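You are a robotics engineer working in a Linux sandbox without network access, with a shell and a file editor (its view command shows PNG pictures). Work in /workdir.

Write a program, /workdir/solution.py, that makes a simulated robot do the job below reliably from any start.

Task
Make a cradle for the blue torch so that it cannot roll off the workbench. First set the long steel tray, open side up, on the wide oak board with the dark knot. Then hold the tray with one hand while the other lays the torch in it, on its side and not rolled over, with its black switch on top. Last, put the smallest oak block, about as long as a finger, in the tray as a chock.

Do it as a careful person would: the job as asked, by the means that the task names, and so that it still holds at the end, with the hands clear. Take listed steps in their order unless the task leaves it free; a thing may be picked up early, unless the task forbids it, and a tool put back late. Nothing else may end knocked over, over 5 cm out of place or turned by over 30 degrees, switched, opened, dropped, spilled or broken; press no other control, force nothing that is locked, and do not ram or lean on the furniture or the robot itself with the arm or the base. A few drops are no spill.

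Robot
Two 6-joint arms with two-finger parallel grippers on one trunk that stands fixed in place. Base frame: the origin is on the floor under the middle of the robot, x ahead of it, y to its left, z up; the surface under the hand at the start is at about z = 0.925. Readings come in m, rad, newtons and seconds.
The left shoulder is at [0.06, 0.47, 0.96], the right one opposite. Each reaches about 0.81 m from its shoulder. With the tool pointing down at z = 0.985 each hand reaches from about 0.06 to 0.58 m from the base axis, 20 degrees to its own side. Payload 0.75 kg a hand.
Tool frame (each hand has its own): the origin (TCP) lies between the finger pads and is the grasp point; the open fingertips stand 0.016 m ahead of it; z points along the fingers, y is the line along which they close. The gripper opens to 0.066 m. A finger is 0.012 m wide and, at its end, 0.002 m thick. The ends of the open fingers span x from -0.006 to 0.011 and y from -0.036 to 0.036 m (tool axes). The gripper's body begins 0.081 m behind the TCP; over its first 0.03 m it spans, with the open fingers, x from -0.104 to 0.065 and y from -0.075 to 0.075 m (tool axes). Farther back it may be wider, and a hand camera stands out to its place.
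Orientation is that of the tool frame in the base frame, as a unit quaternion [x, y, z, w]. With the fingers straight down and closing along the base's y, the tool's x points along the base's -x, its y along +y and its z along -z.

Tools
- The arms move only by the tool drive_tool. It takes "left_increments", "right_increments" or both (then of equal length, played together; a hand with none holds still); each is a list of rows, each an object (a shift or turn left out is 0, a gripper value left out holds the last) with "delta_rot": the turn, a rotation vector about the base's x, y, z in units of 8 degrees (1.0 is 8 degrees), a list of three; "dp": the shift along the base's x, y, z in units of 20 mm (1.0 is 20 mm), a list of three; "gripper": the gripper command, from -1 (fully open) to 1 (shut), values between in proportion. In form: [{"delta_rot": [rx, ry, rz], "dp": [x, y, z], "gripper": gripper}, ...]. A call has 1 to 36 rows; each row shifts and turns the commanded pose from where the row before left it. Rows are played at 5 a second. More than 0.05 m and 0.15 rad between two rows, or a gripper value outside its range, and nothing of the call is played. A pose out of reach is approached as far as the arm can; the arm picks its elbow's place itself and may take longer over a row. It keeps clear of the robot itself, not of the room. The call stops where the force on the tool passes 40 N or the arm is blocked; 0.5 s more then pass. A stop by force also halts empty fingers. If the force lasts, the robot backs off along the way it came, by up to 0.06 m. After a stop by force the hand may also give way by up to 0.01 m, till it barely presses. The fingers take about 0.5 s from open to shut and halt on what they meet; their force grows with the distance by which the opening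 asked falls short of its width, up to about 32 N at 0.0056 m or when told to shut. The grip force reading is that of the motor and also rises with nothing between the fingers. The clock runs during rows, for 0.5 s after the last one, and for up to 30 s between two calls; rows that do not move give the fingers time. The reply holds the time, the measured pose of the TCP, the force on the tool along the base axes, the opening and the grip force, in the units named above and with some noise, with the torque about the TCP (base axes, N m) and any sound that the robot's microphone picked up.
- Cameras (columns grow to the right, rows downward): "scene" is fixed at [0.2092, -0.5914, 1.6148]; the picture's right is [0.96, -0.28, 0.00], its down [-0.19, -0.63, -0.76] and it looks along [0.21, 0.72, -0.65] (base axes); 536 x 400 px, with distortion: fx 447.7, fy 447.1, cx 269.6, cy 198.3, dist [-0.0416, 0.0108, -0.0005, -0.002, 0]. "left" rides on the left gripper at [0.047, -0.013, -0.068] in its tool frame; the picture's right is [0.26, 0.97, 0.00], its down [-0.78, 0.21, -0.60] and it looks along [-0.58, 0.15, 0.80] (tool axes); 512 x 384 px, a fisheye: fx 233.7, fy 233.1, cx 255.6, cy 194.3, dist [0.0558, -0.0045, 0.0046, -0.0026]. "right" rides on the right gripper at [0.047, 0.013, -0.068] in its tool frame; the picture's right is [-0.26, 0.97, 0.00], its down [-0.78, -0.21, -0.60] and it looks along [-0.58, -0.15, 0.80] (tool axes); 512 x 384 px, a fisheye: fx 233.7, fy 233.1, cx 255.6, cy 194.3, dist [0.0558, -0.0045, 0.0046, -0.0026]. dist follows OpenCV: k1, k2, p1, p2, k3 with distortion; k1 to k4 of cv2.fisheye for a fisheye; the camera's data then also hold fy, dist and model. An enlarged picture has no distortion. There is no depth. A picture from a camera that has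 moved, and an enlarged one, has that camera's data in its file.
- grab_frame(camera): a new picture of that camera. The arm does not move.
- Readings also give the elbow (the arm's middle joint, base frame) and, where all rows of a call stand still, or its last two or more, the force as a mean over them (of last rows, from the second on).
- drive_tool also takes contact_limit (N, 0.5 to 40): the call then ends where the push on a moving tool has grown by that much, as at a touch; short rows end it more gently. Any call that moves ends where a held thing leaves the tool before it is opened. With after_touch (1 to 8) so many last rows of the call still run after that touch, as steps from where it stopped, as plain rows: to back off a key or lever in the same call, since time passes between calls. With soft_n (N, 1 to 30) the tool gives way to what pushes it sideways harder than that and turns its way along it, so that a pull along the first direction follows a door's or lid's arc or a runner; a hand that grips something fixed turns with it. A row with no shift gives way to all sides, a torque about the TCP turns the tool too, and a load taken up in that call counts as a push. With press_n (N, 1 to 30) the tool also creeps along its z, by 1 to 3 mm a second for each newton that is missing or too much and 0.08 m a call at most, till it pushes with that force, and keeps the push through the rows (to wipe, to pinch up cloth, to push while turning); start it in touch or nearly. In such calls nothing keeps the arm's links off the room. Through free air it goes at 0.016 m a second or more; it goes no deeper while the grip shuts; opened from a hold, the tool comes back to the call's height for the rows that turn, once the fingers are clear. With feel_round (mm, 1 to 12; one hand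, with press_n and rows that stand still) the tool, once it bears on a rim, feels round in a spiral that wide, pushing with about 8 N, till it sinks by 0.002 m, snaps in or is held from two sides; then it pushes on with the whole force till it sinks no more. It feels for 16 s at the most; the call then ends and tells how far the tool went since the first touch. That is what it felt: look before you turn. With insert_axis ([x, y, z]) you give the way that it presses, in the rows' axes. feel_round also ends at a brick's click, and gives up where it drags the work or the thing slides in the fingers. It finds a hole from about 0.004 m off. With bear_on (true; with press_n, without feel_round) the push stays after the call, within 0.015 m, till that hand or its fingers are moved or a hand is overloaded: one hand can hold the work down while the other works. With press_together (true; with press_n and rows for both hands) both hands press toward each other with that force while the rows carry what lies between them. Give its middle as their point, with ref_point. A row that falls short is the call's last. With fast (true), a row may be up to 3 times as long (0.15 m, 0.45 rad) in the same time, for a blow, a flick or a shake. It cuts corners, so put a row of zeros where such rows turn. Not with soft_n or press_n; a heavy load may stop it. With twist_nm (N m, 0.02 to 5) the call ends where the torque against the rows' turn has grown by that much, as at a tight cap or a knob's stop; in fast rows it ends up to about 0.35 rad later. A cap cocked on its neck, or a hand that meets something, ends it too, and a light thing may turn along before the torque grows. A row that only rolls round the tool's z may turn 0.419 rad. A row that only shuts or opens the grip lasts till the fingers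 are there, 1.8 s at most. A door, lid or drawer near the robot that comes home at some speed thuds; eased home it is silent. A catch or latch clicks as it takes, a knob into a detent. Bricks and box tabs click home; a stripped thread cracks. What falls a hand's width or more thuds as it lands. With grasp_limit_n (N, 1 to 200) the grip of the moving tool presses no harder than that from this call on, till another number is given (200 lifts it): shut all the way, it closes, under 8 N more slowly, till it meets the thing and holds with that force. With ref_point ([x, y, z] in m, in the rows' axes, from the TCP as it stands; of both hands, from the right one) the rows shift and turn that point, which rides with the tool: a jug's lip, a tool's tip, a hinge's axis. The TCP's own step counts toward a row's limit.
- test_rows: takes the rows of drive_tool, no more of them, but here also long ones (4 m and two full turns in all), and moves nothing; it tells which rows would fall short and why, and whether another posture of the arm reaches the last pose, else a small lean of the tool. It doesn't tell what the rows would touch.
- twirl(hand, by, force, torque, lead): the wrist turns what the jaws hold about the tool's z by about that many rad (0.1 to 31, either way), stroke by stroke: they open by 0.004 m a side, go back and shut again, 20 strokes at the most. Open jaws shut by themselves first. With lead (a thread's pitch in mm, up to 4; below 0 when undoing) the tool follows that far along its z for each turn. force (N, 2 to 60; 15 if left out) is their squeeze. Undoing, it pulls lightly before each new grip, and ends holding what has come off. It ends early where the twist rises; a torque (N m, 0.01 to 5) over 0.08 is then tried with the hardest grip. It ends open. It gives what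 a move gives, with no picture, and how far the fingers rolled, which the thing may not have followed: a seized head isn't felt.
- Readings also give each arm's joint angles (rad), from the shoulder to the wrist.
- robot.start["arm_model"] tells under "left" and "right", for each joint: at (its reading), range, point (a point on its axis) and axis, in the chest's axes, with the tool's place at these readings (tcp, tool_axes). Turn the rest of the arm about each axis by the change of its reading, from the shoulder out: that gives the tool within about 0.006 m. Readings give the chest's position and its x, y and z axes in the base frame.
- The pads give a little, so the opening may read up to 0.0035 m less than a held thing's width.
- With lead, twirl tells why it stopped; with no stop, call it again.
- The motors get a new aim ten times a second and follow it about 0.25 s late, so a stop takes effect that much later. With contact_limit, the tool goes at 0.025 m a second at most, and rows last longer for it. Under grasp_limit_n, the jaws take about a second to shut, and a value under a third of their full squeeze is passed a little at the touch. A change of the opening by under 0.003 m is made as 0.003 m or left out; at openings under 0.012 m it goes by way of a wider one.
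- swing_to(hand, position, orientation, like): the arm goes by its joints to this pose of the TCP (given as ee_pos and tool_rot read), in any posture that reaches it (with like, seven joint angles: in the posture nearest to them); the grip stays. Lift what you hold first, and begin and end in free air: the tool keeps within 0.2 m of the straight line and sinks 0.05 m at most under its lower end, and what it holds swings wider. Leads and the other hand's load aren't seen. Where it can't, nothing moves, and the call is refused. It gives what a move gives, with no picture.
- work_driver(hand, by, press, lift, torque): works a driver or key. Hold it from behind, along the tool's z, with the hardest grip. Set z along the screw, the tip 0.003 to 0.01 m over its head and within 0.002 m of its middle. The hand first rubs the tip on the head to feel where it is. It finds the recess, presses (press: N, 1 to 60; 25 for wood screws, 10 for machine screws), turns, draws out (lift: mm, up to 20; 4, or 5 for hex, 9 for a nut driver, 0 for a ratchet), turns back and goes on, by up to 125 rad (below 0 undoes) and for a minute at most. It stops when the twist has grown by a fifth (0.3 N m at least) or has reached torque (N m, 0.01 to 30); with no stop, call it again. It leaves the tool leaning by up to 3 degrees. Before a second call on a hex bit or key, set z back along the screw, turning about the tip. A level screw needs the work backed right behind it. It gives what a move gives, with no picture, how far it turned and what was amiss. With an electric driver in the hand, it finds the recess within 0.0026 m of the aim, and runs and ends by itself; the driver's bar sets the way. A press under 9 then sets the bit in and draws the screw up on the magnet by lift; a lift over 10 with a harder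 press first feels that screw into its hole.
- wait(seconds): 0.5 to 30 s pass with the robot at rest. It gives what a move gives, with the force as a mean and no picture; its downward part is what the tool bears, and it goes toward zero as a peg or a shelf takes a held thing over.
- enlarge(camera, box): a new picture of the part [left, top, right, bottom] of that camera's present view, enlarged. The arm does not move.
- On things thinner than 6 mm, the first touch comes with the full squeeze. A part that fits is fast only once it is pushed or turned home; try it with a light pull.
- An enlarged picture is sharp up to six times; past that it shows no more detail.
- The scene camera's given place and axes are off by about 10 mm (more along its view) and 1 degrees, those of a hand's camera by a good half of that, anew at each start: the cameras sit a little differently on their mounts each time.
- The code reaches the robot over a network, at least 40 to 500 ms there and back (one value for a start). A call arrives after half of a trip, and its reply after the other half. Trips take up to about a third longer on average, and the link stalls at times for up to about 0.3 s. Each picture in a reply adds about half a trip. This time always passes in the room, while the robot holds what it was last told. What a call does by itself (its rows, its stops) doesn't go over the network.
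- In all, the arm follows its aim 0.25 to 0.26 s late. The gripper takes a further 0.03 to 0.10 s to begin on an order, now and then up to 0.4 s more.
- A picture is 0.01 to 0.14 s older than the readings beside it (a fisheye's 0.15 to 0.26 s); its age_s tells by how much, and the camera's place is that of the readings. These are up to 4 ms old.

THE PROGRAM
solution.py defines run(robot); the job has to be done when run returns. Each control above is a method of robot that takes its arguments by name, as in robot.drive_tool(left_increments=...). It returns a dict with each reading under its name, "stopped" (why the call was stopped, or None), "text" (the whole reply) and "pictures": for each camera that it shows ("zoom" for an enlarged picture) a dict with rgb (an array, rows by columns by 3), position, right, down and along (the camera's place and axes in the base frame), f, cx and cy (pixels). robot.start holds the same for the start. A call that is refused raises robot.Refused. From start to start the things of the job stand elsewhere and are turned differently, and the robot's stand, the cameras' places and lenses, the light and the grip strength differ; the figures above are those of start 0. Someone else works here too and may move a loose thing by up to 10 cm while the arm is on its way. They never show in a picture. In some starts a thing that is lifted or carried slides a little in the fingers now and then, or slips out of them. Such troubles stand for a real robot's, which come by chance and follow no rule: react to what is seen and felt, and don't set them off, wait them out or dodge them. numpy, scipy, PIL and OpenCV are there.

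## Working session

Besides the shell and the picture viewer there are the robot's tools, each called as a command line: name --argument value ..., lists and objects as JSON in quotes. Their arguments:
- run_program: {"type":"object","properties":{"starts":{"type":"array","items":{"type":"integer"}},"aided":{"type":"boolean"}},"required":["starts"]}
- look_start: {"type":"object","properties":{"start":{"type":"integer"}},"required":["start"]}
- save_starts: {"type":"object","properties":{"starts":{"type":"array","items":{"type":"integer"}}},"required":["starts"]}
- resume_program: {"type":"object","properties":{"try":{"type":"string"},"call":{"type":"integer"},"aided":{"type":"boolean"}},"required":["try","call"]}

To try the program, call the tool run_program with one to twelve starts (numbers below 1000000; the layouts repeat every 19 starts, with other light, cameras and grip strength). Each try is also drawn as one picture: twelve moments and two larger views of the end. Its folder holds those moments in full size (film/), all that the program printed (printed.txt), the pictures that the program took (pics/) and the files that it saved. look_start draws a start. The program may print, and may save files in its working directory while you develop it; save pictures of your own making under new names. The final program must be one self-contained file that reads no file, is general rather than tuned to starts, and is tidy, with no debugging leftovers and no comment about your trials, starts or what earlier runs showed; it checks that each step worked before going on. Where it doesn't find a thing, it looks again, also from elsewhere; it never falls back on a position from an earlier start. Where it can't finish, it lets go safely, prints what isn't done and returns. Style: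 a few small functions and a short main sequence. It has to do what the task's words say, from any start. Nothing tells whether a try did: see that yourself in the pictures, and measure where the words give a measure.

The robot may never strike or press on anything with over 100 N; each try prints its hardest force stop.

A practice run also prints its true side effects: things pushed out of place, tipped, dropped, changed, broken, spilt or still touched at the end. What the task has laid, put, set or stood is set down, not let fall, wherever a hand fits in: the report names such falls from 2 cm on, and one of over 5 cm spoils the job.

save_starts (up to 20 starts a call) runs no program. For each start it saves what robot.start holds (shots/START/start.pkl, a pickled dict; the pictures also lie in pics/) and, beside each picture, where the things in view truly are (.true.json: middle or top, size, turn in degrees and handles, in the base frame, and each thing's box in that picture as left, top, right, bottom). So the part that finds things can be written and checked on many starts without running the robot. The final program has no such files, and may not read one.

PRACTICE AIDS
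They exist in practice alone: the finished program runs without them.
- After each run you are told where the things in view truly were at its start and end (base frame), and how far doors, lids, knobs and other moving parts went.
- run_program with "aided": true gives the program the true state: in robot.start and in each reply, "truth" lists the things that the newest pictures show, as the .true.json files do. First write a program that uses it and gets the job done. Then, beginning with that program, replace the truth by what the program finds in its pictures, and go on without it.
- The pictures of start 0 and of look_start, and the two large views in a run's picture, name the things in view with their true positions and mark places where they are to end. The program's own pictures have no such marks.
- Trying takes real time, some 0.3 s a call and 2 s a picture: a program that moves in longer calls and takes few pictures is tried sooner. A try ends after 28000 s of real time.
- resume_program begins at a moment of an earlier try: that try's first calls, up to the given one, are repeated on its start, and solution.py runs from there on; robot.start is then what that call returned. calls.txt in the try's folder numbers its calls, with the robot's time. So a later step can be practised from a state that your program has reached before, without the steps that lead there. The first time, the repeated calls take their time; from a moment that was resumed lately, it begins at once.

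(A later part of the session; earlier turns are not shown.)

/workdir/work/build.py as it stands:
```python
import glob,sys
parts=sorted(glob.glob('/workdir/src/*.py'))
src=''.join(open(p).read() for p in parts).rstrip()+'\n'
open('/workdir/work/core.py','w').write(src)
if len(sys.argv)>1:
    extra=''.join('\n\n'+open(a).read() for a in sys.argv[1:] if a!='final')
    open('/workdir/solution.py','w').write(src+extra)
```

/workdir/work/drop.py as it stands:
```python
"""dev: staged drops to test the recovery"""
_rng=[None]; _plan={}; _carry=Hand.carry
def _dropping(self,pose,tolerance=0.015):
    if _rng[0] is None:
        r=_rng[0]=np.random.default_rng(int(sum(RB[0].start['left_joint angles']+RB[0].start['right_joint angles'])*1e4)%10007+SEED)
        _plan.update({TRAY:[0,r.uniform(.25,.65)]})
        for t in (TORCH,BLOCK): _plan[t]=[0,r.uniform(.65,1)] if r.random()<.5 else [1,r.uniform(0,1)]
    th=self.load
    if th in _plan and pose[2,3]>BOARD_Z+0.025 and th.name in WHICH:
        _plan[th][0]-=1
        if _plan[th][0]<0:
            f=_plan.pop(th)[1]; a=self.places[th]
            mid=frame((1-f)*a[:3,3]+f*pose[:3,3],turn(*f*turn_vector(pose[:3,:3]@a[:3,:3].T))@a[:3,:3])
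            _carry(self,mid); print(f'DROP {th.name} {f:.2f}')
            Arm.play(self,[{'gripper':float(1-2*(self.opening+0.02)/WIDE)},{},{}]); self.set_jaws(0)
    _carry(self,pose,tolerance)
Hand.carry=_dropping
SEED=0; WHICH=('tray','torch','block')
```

```bash
cd /workdir; cat work/dbg.py work/trace.py work/ev.py work/edit.py; python3 work/build.py work/dbg.py work/trace.py work/drop.py
```

```text
"""development helpers appended to experiments"""
import pickle
np.set_printoptions(precision=1,suppress=True,linewidth=200)
NAMES={'magnetic parts tray':('tray',90),'thick oak sample':('board',90),'torch':('torch',0),'oak scrap':('block',0)}
class Rec:
    def __init__(s, robot):
        s.r=robot; s.start=robot.start; s.Refused=robot.Refused; s.log=[('start',{},robot.start)]; s.truth={}; s.note(robot.start)
    def note(s,r):
        for t in r.get('truth',[]):
            if t['name'] in NAMES: s.truth[NAMES[t['name']][0]]=t
    def __getattr__(s,name):
        def f(**k):
            r=getattr(s.r,name)(**k); s.log.append((name,k,r)); s.note(r)
            if r.get('stopped'): print('   STOP',len(s.log)-1,r['stopped'])
            if 'out of reach' in r['text']: print('   SHORT',len(s.log)-1,[l for l in r['text'].split('\n') if 'out of reach' in l])
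            return r
        return f
    def save(s): pickle.dump(s.log,open('log.pkl','wb'))
    def pose(s,n):
        t=s.truth[n]; return flat(*t['centre'][:2],t['foot_top_z'][0],(t['yaw']+NAMES[t['name']][1])*DEG)
    def say(s,n):
        t=s.truth[n]; return f"{n} {t['centre']} yaw {t['yaw']} tilt {t['tilt']} z {t['foot_top_z']}"
def gap(a,b): 
    return f"{(a[:3,3]-b[:3,3])*1000}mm {turn_vector(a[:3,:3]@b[:3,:3].T)/DEG}deg"
def zoom_at(rb,p,half=45):
    u=View(rb.start['pictures']['scene']).project(np.array(p)); u=np.clip(u,[half*1.33,half],[535-half*1.33,399-half])
    return rb.enlarge(camera='scene',box=[int(u[0]-half*1.33),int(u[1]-half),int(u[0]+half*1.33),int(u[1]+half)])
"""dev wrapper: logs calls and prints belief against truth"""
import traceback,time as _time
_run=run; RB=[None]; EVENTS=[]
def _n(): return len(RB[0].log)-1
def _say(*a): print(f"[{_n()}]",*a)
def _truth(name):
    rb=RB[0]
    if name not in rb.truth or 'centre' not in rb.truth[name]: return ''
    t=rb.truth[name]; return f"T({t['centre'][0]:.3f},{t['centre'][1]:.3f},z{t['foot_top_z'][0]:.3f} y{t['yaw']+NAMES[t['name']][1]:.0f} t{t['tilt']:.0f})"
def _p(p): return f"({p[0,3]:.3f},{p[1,3]:.3f},z{p[2,3]:.3f} y{yaw_of(p)/DEG:.0f} r{np.arcsin(p[2,1])/DEG:.0f} p{-np.arcsin(p[2,0])/DEG:.0f})"
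def _ang(g):
    y=g[:3,1]
    return f"x{g[0,3]*1000:.0f} hd{np.arctan2(-y[0],y[1])/DEG:.0f} p{np.arcsin(g[2,0]/np.hypot(g[2,0],g[2,2]))/-DEG:.0f} r{np.arcsin(y[2])/DEG:.0f}"
_LAST=[None]
_sf=sure_fits
def sure_fits(view,thing,guess,spread,yaw_spread,slack,pivot=None):
    rs=_sf(view,thing,guess,spread,yaw_spread,slack,pivot); r=max(rs,key=lambda p:p[0],default=(0,None))
    EVENTS.append(dict(n=_n(),pic=RB[0].picno(view.picture),cam=view.pose,covers=[(p,s.points) for p,s in view.covers],thing=thing.name,cue=thing.cue,level=thing.level,mirrored=thing.mirrored,guess=guess,pivot=pivot,slack=slack,spread=spread,yaw_spread=yaw_spread,merit=r[0],fit=r[1] and (r[1].skew@r[1].pose)))
    if r[1] and (_LAST[0] is None or r[0]>_LAST[0][0]): _LAST[0]=(*r,thing)
    return rs
def _q():
    r=_LAST[0]; _LAST[0]=None
    return '' if r is None else f"m{r[1].matched:.2f} s{r[1].support:.2f} st{r[1].strain:.1f}"+" EDGE"*(r[2].level==0.03)
Rec.picno=lambda s,pic:next((i for i,(n,k,r) in enumerate(s.log) if any(p is pic for p in r.get('pictures',{}).values())),-1)
def _wrap(owner,name,after):
    f=getattr(owner,name) if owner else globals()[name]
    def g(*a,**k):
        try: r=f(*a,**k)
        except Trouble as e:
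            if not getattr(e,'told',0): _say('TROUBLE',name,e); e.told=1
            raise
        t=after(r,*a,**k)
        if t: _say(t)
        return r
    if owner: setattr(owner,name,g)
    else: globals()[name]=g
_wrap(Hand,'find',lambda r,h,th,*a,**k:f"{h.side[0]} find {th.name} "+(f"{_p(h.places[th])} {_q()}" if r else 'NO')+f" {_truth(th.name)}")
_wrap(Hand,'find_aslant',lambda r,h,th,pic,gs,*a:f"{h.side[0]} aslant {th.name} {_p(h.places[th]) if r else 'NO'} "+(f"guess {_p(gs[0])}" if len(gs)==1 else '')+f" {_q()} {_truth(th.name)}")
_wrap(Hand,'clasp',lambda r,h,th,*a:f"{h.side[0]} clasp {th.name} {h.opening:.4f} rel {(inverse(h.places[th])@h.pose)[:3,3]*1000} {_ang(inverse(h.places[th])@h.pose)}")
_wrap(Hand,'sink',lambda r,h,p,*a:f"{h.side[0]} down {gap(h.pose,p)} push {h.push:.0f} open {h.opening:.4f}")
_wrap(Hand,'get_bearings',lambda r,h:f"{h.side[0]} bearings {h.wrist_offsets/DEG} rise {h.rise*1000:.0f} mount {h.mount[:3,3]*1000}")
_wrap(None,'switch_roll',lambda r,*a:f"roll {r if r is None else round(r/DEG)}")
_wrap(None,'plan_tray',lambda r,l,_:f"plan tray {_ang(r[0])} {_p(r[2])} off {(r[2]-l.places[BOARD])[:2,3]*1000}")
_wrap(None,'plan_torch',lambda r,*a:f"plan torch c{r[0]:.1f} x{r[1][0,3]*1000:.0f} {_ang(r[2])} hold {_ang(r[3])}")
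_wrap(None,'plan_block',lambda r,*a:f"plan block c{r[0]:.1f} {_ang(r[1])}")
_wrap(None,'plan_regrip',lambda r,*a:f"plan regrip {_ang(r[0])} -> {_ang(r[1])}")
_wrap(None,'handy_pose',lambda r,*a:f"handy {_p(r)}")
_wrap(None,'steps_that_hold',lambda r,h,c:f'HOLD {r} of {c}')
_wrap(Hand,'still_sees',lambda r,h,th,p:f'still {th.name} {r}')
_wrap(Hand,'move',lambda *a,**k:None)
_wrap(Hand,'play',lambda *a,**k:None)
def run(robot):
    import sys,io
    RB[0]=rb=Rec(robot); out=sys.stdout; sys.stdout=buf=io.StringIO(); t0=_time.time()
    try: _run(rb)
    except Exception: traceback.print_exc(file=buf,limit=-3)
    finally:
        sys.stdout=out; rb.save(); pickle.dump(EVENTS,open('events.pkl','wb')); open('trace.txt','w').write(buf.getvalue())
        print(' | '.join(l.replace('Trying again: the','').replace('plan regrip','regrip')[:(12 if l[0]=='[' else 45)] for l in buf.getvalue().split('\n') if l and (l[0]!='[' or 'regrip' in l) and 'left the tool' not in l)[-700:])
        print('calls',_n(),'clock',[r['clock'] for _,_,r in rb.log if 'clock' in r][-1],f'real {_time.time()-t0:.0f}')
"""offline helpers: replay the fits of a logged run"""
import sys; sys.path.insert(0,'/workdir/work')
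from core import *
exec(open('/workdir/work/dbg.py').read())
from mont import mont
THINGS={t.name:t for t in (TRAY,BOARD,TORCH,BLOCK)}
class Fake:
    def __init__(s,r): s.start=r; s.pic=None
def load(run):
    return pickle.load(open(f'/workdir/runs/{run}/log.pkl','rb')),pickle.load(open(f'/workdir/runs/{run}/events.pkl','rb'))
def view_of(log,e):
    pic=list(log[e['pic']][2]['pictures'].values())[0]
    return View(pic,e['cam']@inverse(View(pic).pose),[(p,Solid(s)) for p,s in e['covers']])
def thing_of(e):
    t=THINGS[e['thing']]; return (ON_STEEL if e['mirrored'] else ON_WOOD)[t][int(e.get('level')==0.03)]
def draw(view,items,scale=2,im=None):
    if im is None: im=cv2.resize(view.picture['rgb'][...,::-1],None,fx=scale,fy=scale,interpolation=cv2.INTER_CUBIC)
    for th,pose,col in items:
        P=th.outline(pose,view.eye)[0]
        if not len(P): continue
        for u,sh in zip(view.project(P),view.shows(P)):
            if np.all(np.abs(u)<3000): cv2.circle(im,tuple(np.rint(((u+.5)*scale-.5)*8).astype(int)),8 if sh else 4,col if sh else (128,128,128),-1,cv2.LINE_AA,3)
    return im
if __name__=='__main__':
    # ev.py run n n n ...: overlays of guess (red) and fit (green)
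    import os
    ims=[]; sc=float(os.environ.get('SC',1.25))
    for a in sys.argv[1:]:
        if '_' in a: log,E=load(a); run_=a; continue
        es=[e for e in E if e['n']==int(a)]; v=view_of(log,es[0]); im=None
        good=[e for e in es if e['fit'] is not None]
        e=max(good,key=lambda e:e.get('merit',0)) if good else es[0]
        v=view_of(log,e); im=draw(v,[(thing_of(e),e['fit'],(0,255,0)) if good else (thing_of(e),e['guess'],(0,0,255))],sc,im)
        cv2.putText(im,f'{run_} {a}',(5,18),0,0.55,(0,255,255),1); ims.append(im)
    cv2.imwrite('/workdir/work/s.png',mont(ims,min(len(ims),int(os.environ.get('COLS',2)))))
def sub(p,pairs):
    p='/workdir/'+p; s=open(p).read()
    for a,b in pairs:
        if isinstance(a,tuple):
            i=s.index(a[0]); j=s.index(a[1],i) if a[1] else len(s); s=s[:i]+b+s[j:]
        else:
            assert s.count(a)==1,(p,a,s.count(a)); s=s.replace(a,b)
    open(p,'w').write(s)
```

run_program --starts '[60,61,62]' --aided true

```text
start 60: the program ran to its end; ended at 854 s after 435 calls; force stops 7, the hardest at 44 N; side effects: none; picture: runs/017_start60/film.png
truly, at the start (base frame, m): magnetic parts tray middle [0.521, 0.248, 0.937], turned -90.0 degrees; thick oak sample middle [0.485, 0.065, 0.944], turned 90.0 degrees; torch middle [0.378, -0.247, 0.947], turned 25.0 degrees; magnet tray top [0.521, 0.248, 0.929], turned -90.0 degrees; oak scrap middle [0.469, -0.101, 0.935], turned 61.0 degrees; orbital sander middle [0.586, 0.491, 0.995], turned 50.0 degrees; wood router middle [0.744, 0.164, 1.039], turned -70.0 degrees
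truly, at the end (base frame, m): magnetic parts tray middle [0.491, 0.082, 0.975], turned -50.0 degrees; thick oak sample middle [0.485, 0.066, 0.944], turned 90.0 degrees; torch middle [0.515, 0.051, 0.989], turned 42.0 degrees; magnet tray top [0.491, 0.082, 0.967], turned -50.0 degrees; oak scrap middle [0.425, -0.033, 0.935], turned -28.0 degrees; orbital sander middle [0.586, 0.491, 0.995], turned 50.0 degrees; box of wood screws middle [0.465, 0.576, 0.951], turned -90.0 degrees
ght hand): th |  right hand met something on its way down. | [291] regrip |    STOP 300 stopped in row 5 (right hand): th |  right hand met something on its way down. | [315] regrip |  right hand met something on its way down. | [342] regrip |    STOP 351 stopped in row 4 (right hand): th |  right hand met something on its way down. | [366] regrip |    STOP 375 stopped in row 6 (right hand): th |  right hand met something on its way down. | [388] regrip |    STOP 397 stopped in row 4 (right hand): th |  right hand met something on its way down. | [410] regrip |    STOP 419 stopped in row 5 (right hand): th |  right hand met something on its way down. | Not done: the block is not in the tray.
calls 435 clock 854.3 real 858

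start 61: the program ran to its end; ended at 594 s after 318 calls; force stops 0; side effects: none; picture: runs/017_start61/film.png
truly, at the start (base frame, m): magnetic parts tray middle [0.521, 0.248, 0.937], turned -90.0 degrees; thick oak sample middle [0.449, 0.06, 0.944], turned 82.0 degrees; torch middle [0.405, -0.176, 0.947], turned -104.0 degrees; magnet tray top [0.521, 0.248, 0.929], turned -90.0 degrees; oak scrap middle [0.65, -0.211, 0.935], turned -5.0 degrees; orbital sander middle [0.586, 0.491, 0.995], turned 50.0 degrees; wood router middle [0.744, 0.164, 1.039], turned -70.0 degrees
truly, at the end (base frame, m): magnetic parts tray middle [0.442, 0.063, 0.975], turned -49.0 degrees; thick oak sample middle [0.448, 0.061, 0.944], turned 82.0 degrees; torch middle [0.453, 0.043, 0.989], turned 42.0 degrees; magnet tray top [0.442, 0.063, 0.967], turned -49.0 degrees; oak scrap middle [0.391, 0.052, 0.982], turned 41.0 degrees; orbital sander middle [0.586, 0.491, 0.995], turned 50.0 degrees; box of wood screws middle [0.465, 0.576, 0.951], turned -90.0 degrees
DROP tray 0.42 |  tray slipped out of the fingers. | DROP torch 0.70 |  torch slipped out of the fingers. | [108] regrip | [134] regrip | [164] regrip |  torch slipped out of the fingers. | [188] regrip |  torch slipped out of the fingers. | DROP block 0.73 |  block slipped out of the fingers. |  block is not where it was.
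calls 318 clock 594.0 real 590

start 62: the program ran to its end; ended at 840 s after 428 calls; force stops 6, the hardest at 44 N; side effects: none; picture: runs/017_start62/film.png
truly, at the start (base frame, m): magnetic parts tray middle [0.571, 0.248, 0.937], turned -90.0 degrees; thick oak sample middle [0.45, 0.046, 0.944], turned 74.0 degrees; torch middle [0.511, -0.217, 0.947], turned -55.0 degrees; magnet tray top [0.571, 0.248, 0.929], turned -90.0 degrees; oak scrap middle [0.623, -0.274, 0.935], turned -26.0 degrees; box of wood screws middle [0.515, 0.576, 0.951], turned -90.0 degrees; orbital sander middle [0.636, 0.491, 0.995], turned 50.0 degrees; long oak offcut middle [0.643, 0.733, 0.944], turned -104.0 degrees
truly, at the end (base frame, m): magnetic parts tray middle [0.443, 0.027, 0.975], turned -60.0 degrees; thick oak sample middle [0.455, 0.05, 0.944], turned 73.0 degrees; torch middle [0.444, -0.017, 0.989], turned 32.0 degrees; magnet tray top [0.443, 0.027, 0.967], turned -60.0 degrees; oak scrap middle [0.363, -0.055, 0.935], turned -9.0 degrees; orbital sander middle [0.636, 0.491, 0.995], turned 50.0 degrees; box of wood screws middle [0.515, 0.576, 0.951], turned -90.0 degrees
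ght hand): th |  right hand met something on its way down. |  right hand met something on its way down. |  right hand met something on its way down. |    STOP 297 stopped in row 5 (right hand): th |  right hand met something on its way down. |  right hand met something on its way down. |    STOP 348 stopped in row 6 (right hand): th |  right hand met something on its way down. |    STOP 370 stopped in row 5 (right hand): th |  right hand met something on its way down. |    STOP 392 stopped in row 6 (right hand): th |  right hand met something on its way down. |    STOP 414 stopped in row 6 (right hand): th |  right hand met something on its way down. | Not done: the block is not in the tray.
calls 428 clock 840.4 real 867
```

```bash
cd /workdir; cut -c1-170 runs/017_start60/trace.txt | grep -v "bearings" | sed -n 1,170p
```

```text
[3] l find board (0.479,0.063,z0.925 y-0 r0 p-0) m0.86 s0.86 st0.6 T(0.485,0.065,z0.925 y180 t0)
[6] l find board (0.481,0.066,z0.925 y0 r0 p-0) m0.86 s0.86 st0.0 T(0.485,0.065,z0.925 y180 t0)
[8] l find tray (0.514,0.250,z0.925 y-1 r0 p-0) m0.94 s0.96 st0.3 T(0.521,0.248,z0.925 y0 t0)
[11] r find board (0.487,0.069,z0.925 y-2 r0 p-0) m0.86 s0.92 st0.6 T(0.485,0.065,z0.925 y180 t0)
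[14] r find board (0.481,0.072,z0.925 y0 r0 p-0) m0.93 s0.98 st0.1 T(0.485,0.065,z0.925 y180 t0)
[16] l find tray (0.514,0.251,z0.925 y-0 r0 p-0) m0.94 s0.94 st0.3 T(0.521,0.248,z0.925 y0 t0)
[17] r find board (0.480,0.072,z0.925 y0 r0 p-0) m0.92 s0.98 st0.1 T(0.485,0.065,z0.925 y180 t0)
[17] plan tray x0 hd-0 p15 r-20 (0.481,0.066,z0.963 y40 r0 p-0) off [0. 0.]
[20] l find tray (0.514,0.252,z0.925 y-0 r0 p-0) m0.55 s0.90 st0.6 T(0.521,0.248,z0.925 y0 t0)
[22] l find tray (0.512,0.253,z0.925 y0 r0 p-0) m0.46 s0.91 st0.3 T(0.521,0.248,z0.925 y0 t0)
[25] l down [-0.2 -1.3  0.3]mm [-0.1 -0.2 -0.1]deg push 7 open 0.0279
[26] l clasp tray 0.0024 rel [-0.2 60.  24.1] x-0 hd-0 p15 r-20
DROP tray 0.44
[31] TROUBLE play the tray slipped out of the fingers
Trying again: the tray slipped out of the fingers.
[39] HOLD 0 of 0
[41] l find tray NO T(0.501,0.184,z0.922 y7 t19)
[41] l aslant tray (0.496,0.182,z0.943 y6 r-20 p2)  m0.94 s0.96 st0.6 T(0.501,0.184,z0.922 y7 t19)
[43] r find board (0.480,0.072,z0.925 y0 r0 p-0) m0.75 s0.97 st0.1 T(0.485,0.065,z0.925 y180 t0)
[43] plan tray x0 hd-0 p15 r-0 (0.481,0.066,z0.963 y40 r0 p-0) off [0. 0.]
[46] l aslant tray (0.496,0.183,z0.946 y7 r-20 p2) guess (0.496,0.182,z0.943 y6 r-20 p2) m0.53 s1.00 st0.3 T(0.501,0.184,z0.922 y7 t19)
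[48] l aslant tray (0.498,0.184,z0.946 y7 r-20 p2) guess (0.496,0.183,z0.946 y7 r-20 p2) m0.46 s0.96 st0.1 T(0.501,0.184,z0.922 y7 t19)
[52] l down [-0.9 -1.8 -0.5]mm [0.2 0.2 0.2]deg push 4 open 0.0279
[53] l clasp tray 0.0069 rel [ 0.7 57.9 23.6] x1 hd1 p15 r-1
[57] r aslant tray (0.486,0.076,z1.001 y41 r-1 p-3) guess (0.478,0.076,z0.994 y40 r1 p-1) m0.62 s0.72 st1.0 T(0.486,0.065,z0.992 y41 t4)
[57] still board True
[64] l down [0.2 2.2 4.5]mm [0.3 0.4 0.2]deg push -7 open 0.0024
[67] r find tray (0.480,0.075,z0.963 y41 r0 p-0) m0.83 s0.83 st0.3 T(0.482,0.064,z0.963 y40 t0)
[67] still board True
[67] HOLD 1 of 1
[69] r find torch (0.378,-0.240,z0.925 y26 r0 p-0) m1.00 s1.00 st0.7 T(0.378,-0.247,z0.925 y25 t0)
[69] roll -6
[69] plan torch c1.9 x-8 x-5 hd0 p35 r12 hold x70 hd-0 p0 r-20
[73] r find torch (0.380,-0.241,z0.925 y26 r0 p-0) m0.58 s0.93 st0.6 T(0.378,-0.247,z0.925 y25 t0)
[75] r find torch (0.382,-0.240,z0.925 y26 r0 p-0) m0.67 s0.92 st0.5 T(0.378,-0.247,z0.925 y25 t0)
[78] r down [-0.3  0.1  0.4]mm [ 0.  -0.1 -0. ]deg push 8 open 0.0480
[79] r clasp torch 0.0282 rel [-5.3 -0.9 27.4] x-5 hd-1 p35 r7
[82] l find tray (0.477,0.067,z0.963 y41 r0 p-0) m0.55 s1.00 st0.5 T(0.482,0.064,z0.963 y40 t0)
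[85] l find tray (0.477,0.067,z0.963 y41 r0 p-0) m0.40 s1.00 st0.2 T(0.482,0.064,z0.963 y40 t0)
[89] l down [-1.1 -0.2 -0.6]mm [-0.2 -0.4 -0.1]deg push 5 open 0.0273
[90] l clasp tray 0.0027 rel [68.8 61.5 19.6] x69 hd0 p-0 r-20
DROP torch 0.70
[95] TROUBLE play the torch slipped out of the fingers
Trying again: the torch slipped out of the fingers.
[108] r find tray (0.478,0.075,z0.963 y41 r0 p-0) m0.80 s0.80 st0.2 T(0.481,0.065,z0.963 y41 t0)
[108] still board True
[108] HOLD 1 of 1
[110] r find torch (0.464,0.036,z0.967 y41 r0 p-0) m0.67 s0.67 st0.2 T(0.470,0.028,z0.964 y42 t8)
[110] roll -5
[110] plan torch c0.1 x0 x3 hd0 p45 r-0 hold x70 hd-0 p-10 r-20
[110] plan regrip x4 hd-0 p45 r-3 -> x4 hd-0 p45 r3
[110] handy (0.540,-0.178,z0.925 y61 r0 p-0)
[113] r find torch (0.467,0.036,z0.967 y43 r0 p-0) m0.39 s0.86 st0.3 T(0.470,0.028,z0.964 y42 t8)
[116] r find torch NO T(0.470,0.028,z0.964 y42 t8)
Trying again: the torch is not where it was.
[124] r find tray (0.476,0.072,z0.963 y41 r0 p-0) m0.87 s0.93 st0.2 T(0.481,0.065,z0.963 y41 t0)
[124] still board True
[124] HOLD 1 of 1
[126] r find torch (0.465,0.033,z0.967 y43 r0 p-0) m0.66 s0.66 st0.1 T(0.470,0.028,z0.964 y42 t8)
[126] roll -11
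[126] plan torch c0.3 x0 x2 hd0 p45 r12 hold x70 hd-0 p0 r-20
[126] plan regrip x3 hd-0 p45 r-5 -> x3 hd-0 p45 r5
[126] handy (0.540,-0.178,z0.925 y61 r0 p-0)
[129] r find torch (0.467,0.034,z0.967 y44 r0 p-0) m0.38 s0.86 st0.0 T(0.470,0.028,z0.964 y42 t8)
[132] r find torch NO T(0.470,0.028,z0.964 y42 t8)
Trying again: the torch is not where it was.
[140] r find tray (0.477,0.075,z0.963 y41 r0 p-0) m0.85 s0.91 st0.5 T(0.481,0.065,z0.963 y41 t0)
[140] still board True
[140] HOLD 1 of 1
[142] r find torch NO T(0.470,0.028,z0.964 y42 t8)
[142] r aslant torch (0.461,0.029,z0.980 y43 r-0 p11)  m0.97 s0.97 st0.6 T(0.470,0.028,z0.964 y42 t8)
[142] roll -8
[142] plan torch c0.8 x0 x2 hd0 p45 r12 hold x70 hd-0 p0 r-20
[142] plan regrip x3 hd-0 p45 r-4 -> x3 hd-0 p45 r4
[142] handy (0.540,-0.178,z0.925 y61 r0 p-0)
[145] r aslant torch (0.462,0.030,z0.980 y43 r-1 p10) guess (0.461,0.029,z0.980 y43 r-0 p11) m0.72 s0.97 st0.2 T(0.470,0.028,z0.964 y42 t8)
[147] r aslant torch (0.465,0.033,z0.977 y43 r-2 p9) guess (0.462,0.030,z0.980 y43 r-1 p10) m0.70 s0.96 st0.5 T(0.470,0.028,z0.964 y42 t8)
[149] r aslant torch (0.466,0.034,z0.977 y43 r-2 p9) guess (0.465,0.033,z0.977 y43 r-2 p9) m0.69 s0.96 st0.0 T(0.470,0.028,z0.964 y42 t8)
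[152] r down [ 0.4 -0.8 -0.8]mm [-0.1  0.2 -0.3]deg push 6 open 0.0480
[153] r clasp torch 0.0285 rel [ 3.4 -0.8 23.4] x3 hd-0 p45 r-4
[158] r aslant torch (0.543,-0.180,z1.022 y61 r-0 p-1) guess (0.541,-0.179,z1.023 y62 r1 p0) m0.50 s0.75 st0.3 T(0.543,-0.190,z1.014 y62 t11)
[166] r down [-1.1 -0.2  6.2]mm [-0.5  1.1 -0.1]deg push 2 open 0.0285
[171] r find torch (0.534,-0.178,z0.925 y62 r0 p-0) m0.87 s0.99 st0.6 T(0.536,-0.186,z0.925 y61 t0)
[171] roll -1
[171] plan torch c0.1 x0 x4 hd0 p45 r-0 hold x70 hd-0 p-10 r-20
[174] r find torch (0.537,-0.175,z0.925 y62 r0 p-0) m0.51 s0.98 st0.4 T(0.536,-0.186,z0.925 y61 t0)
[177] r find torch (0.537,-0.175,z0.925 y62 r0 p-0) m0.60 s0.97 st0.3 T(0.536,-0.186,z0.925 y61 t0)
[180] r down [-1.  -0.2 -1.7]mm [-0.1  0.1  0.2]deg push 5 open 0.0474
[181] r clasp torch 0.0270 rel [ 3.2  0.7 21.5] x3 hd0 p45 r-1
[184] l find tray (0.477,0.068,z0.963 y41 r0 p-0) m0.52 s0.97 st0.3 T(0.481,0.065,z0.963 y41 t0)
[187] l find tray (0.477,0.068,z0.963 y41 r0 p-0) m0.41 s1.00 st0.2 T(0.481,0.065,z0.963 y41 t0)
[192] l down [-2.6 -0.3 -1.9]mm [-0.4 -0.4  0. ]deg push 3 open 0.0279
[193] l clasp tray 0.0030 rel [67.2 63.1 22.2] x67 hd0 p-10 r-20
[198] r aslant torch (0.483,0.052,z1.005 y45 r0 p2) guess (0.486,0.055,z1.003 y45 r1 p1) m0.49 s0.72 st0.3 T(0.488,0.046,z1.002 y44 t2)
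[208] r down [-0.6  1.   1.7]mm [ 0.5 -0.5  0.1]deg push -3 open 0.0270
[218] r find tray (0.477,0.079,z0.963 y41 r0 p-0) m0.64 s0.82 st1.0 T(0.479,0.067,z0.963 y41 t0)
[218] still board True
[218] r find torch (0.488,0.057,z0.967 y45 r0 p-0) m0.95 s0.95 st0.8 T(0.494,0.053,z0.967 y44 t0)
[218] roll -9
[218] HOLD 2 of 2
[220] r find block (0.465,-0.094,z0.925 y61 r0 p-0) m0.75 s0.94 st0.2 T(0.469,-0.101,z0.925 y61 t0)
[220] plan block c0.7 x-12 hd-0 p40 r0
[223] r find block (0.466,-0.094,z0.925 y61 r0 p-0) m0.61 s1.00 st0.9 T(0.469,-0.101,z0.925 y61 t0)
[226] r find block (0.467,-0.093,z0.925 y61 r0 p-0) m0.87 s1.00 st0.5 T(0.469,-0.101,z0.925 y61 t0)
[229] r down [-0.3 -0.5  0.1]mm [-0.2  0.2 -0.1]deg push 7 open 0.0480
[230] r clasp block 0.0288 rel [-11.4  -0.2  23.6] x-11 hd-0 p40 r0
DROP block 0.92
[235] TROUBLE play the block slipped out of the fingers
Trying again: the block slipped out of the fingers.
[243] r find tray (0.476,0.080,z0.963 y41 r0 p-0) m0.80 s0.86 st0.9 T(0.479,0.067,z0.963 y41 t0)
[243] still board True
[243] r find torch (0.486,0.057,z0.967 y45 r0 p-0) m0.93 s0.93 st0.7 T(0.494,0.053,z0.967 y44 t0)
[243] roll -7
[243] HOLD 2 of 2
[245] r find block (0.419,-0.026,z0.925 y-28 r0 p-0) m0.84 s0.84 st0.4 T(0.425,-0.033,z0.925 y-28 t0)
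[245] plan block c11.5 x-10 hd-0 p35 r0
[245] plan regrip x10 hd167 p32 r-10 -> x11 hd180 p32 r-10
[245] handy (0.420,-0.138,z0.925 y-17 r0 p-0)
[248] r find block (0.421,-0.023,z0.925 y-27 r0 p-0) m0.63 s0.89 st0.2 T(0.425,-0.033,z0.925 y-28 t0)
[250] r find block (0.421,-0.025,z0.925 y-28 r0 p-0) m0.75 s0.77 st0.3 T(0.425,-0.033,z0.925 y-28 t0)
   STOP 254 stopped in row 6 (right hand): the force on the tool passed its limit at 44 N (the readings are from after the stop); the commanded pose is now the measured o
[257] TROUBLE sink the right hand met something on its way down
Trying again: the right hand met something on its way down.
[266] r find tray (0.477,0.082,z0.963 y42 r0 p-0) m0.76 s0.82 st1.0 T(0.481,0.069,z0.963 y41 t0)
[266] still board True
[266] r find torch (0.489,0.062,z0.967 y44 r0 p-0) m0.97 s0.97 st0.7 T(0.497,0.057,z0.967 y43 t0)
[266] roll -7
[266] HOLD 2 of 2
[269] r find block (0.420,-0.026,z0.925 y-28 r0 p-0) m0.93 s0.93 st0.3 T(0.425,-0.033,z0.925 y-28 t0)
[269] plan block c11.6 x-10 hd-0 p35 r0
[269] plan regrip x10 hd167 p32 r-10 -> x11 hd180 p32 r-10
[269] handy (0.420,-0.138,z0.925 y-17 r0 p-0)
[272] r find block (0.421,-0.025,z0.925 y-28 r0 p-0) m0.63 s0.97 st0.6 T(0.425,-0.033,z0.925 y-28 t0)
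[274] r find block (0.420,-0.024,z0.925 y-28 r0 p-0) m0.80 s0.84 st0.2 T(0.425,-0.033,z0.925 y-28 t0)
   STOP 278 stopped in row 5 (right hand): the force on the tool passed its limit at 40 N (the readings are from after the stop); the commanded pose is now the measured o
[280] TROUBLE sink the right hand met something on its way down
Trying again: the right hand met something on its way down.
[289] r find tray (0.480,0.084,z0.963 y42 r0 p-0) m0.79 s0.86 st1.0 T(0.483,0.071,z0.963 y42 t0)
[289] still board True
[289] r find torch (0.493,0.067,z0.967 y44 r0 p-0) m0.93 s0.93 st0.6 T(0.500,0.061,z0.967 y43 t0)
[289] roll -8
[289] HOLD 2 of 2
[291] r find block (0.420,-0.026,z0.925 y-28 r0 p-0) m0.93 s0.93 st0.2 T(0.425,-0.033,z0.925 y-28 t0)
[291] plan block c11.8 x-10 hd-0 p35 r0
[291] plan regrip x4 hd167 p17 r-10 -> x5 hd180 p17 r-10
[291] handy (0.420,-0.138,z0.925 y-2 r0 p-0)
[294] r find block (0.421,-0.024,z0.925 y-28 r0 p-0) m0.90 s0.90 st0.4 T(0.425,-0.033,z0.925 y-28 t0)
[296] r find block (0.420,-0.024,z0.925 y-28 r0 p-0) m0.91 s0.91 st0.2 T(0.425,-0.033,z0.925 y-28 t0)
   STOP 300 stopped in row 5 (right hand): the force on the tool passed its limit at 40 N (the readings are from after the stop); the commanded pose is now the measured o
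[302] TROUBLE sink the right hand met something on its way down
Trying again: the right hand met something on its way down.
[312] r find tray (0.481,0.086,z0.963 y42 r0 p-0) m0.77 s0.84 st0.8 T(0.484,0.073,z0.963 y42 t0)
[312] still board True
[312] r find torch (0.494,0.069,z0.967 y44 r0 p-0) m0.91 s0.91 st0.7 T(0.501,0.063,z0.967 y43 t0)
[312] roll -8
[312] HOLD 2 of 2
[315] r find block (0.420,-0.026,z0.925 y-28 r0 p-0) m0.95 s0.95 st0.2 T(0.425,-0.033,z0.925 y-28 t0)
[315] plan block c11.8 x-10 hd-0 p35 r0
[315] plan regrip x4 hd167 p17 r-10 -> x5 hd180 p17 r-10
[315] handy (0.420,-0.138,z0.925 y-2 r0 p-0)
[320] r find block (0.420,-0.025,z0.925 y-28 r0 p-0) m0.89 s0.89 st0.4 T(0.425,-0.033,z0.925 y-28 t0)
[323] r find block (0.420,-0.025,z0.925 y-28 r0 p-0) m0.89 s0.89 st0.1 T(0.425,-0.033,z0.925 y-28 t0)
[328] TROUBLE sink the right hand met something on its way down
Trying again: the right hand met something on its way down.
[340] r find tray (0.482,0.088,z0.963 y42 r0 p-0) m0.80 s0.87 st1.0 T(0.484,0.074,z0.963 y42 t0)
[340] still board True
[340] r find torch (0.494,0.069,z0.967 y44 r0 p-0) m0.98 s0.98 st0.7 T(0.501,0.063,z0.967 y43 t0)
[340] roll -8
[340] HOLD 2 of 2
[342] r find block (0.420,-0.026,z0.925 y-28 r0 p-0) m0.92 s0.92 st0.4 T(0.425,-0.033,z0.925 y-28 t0)
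```

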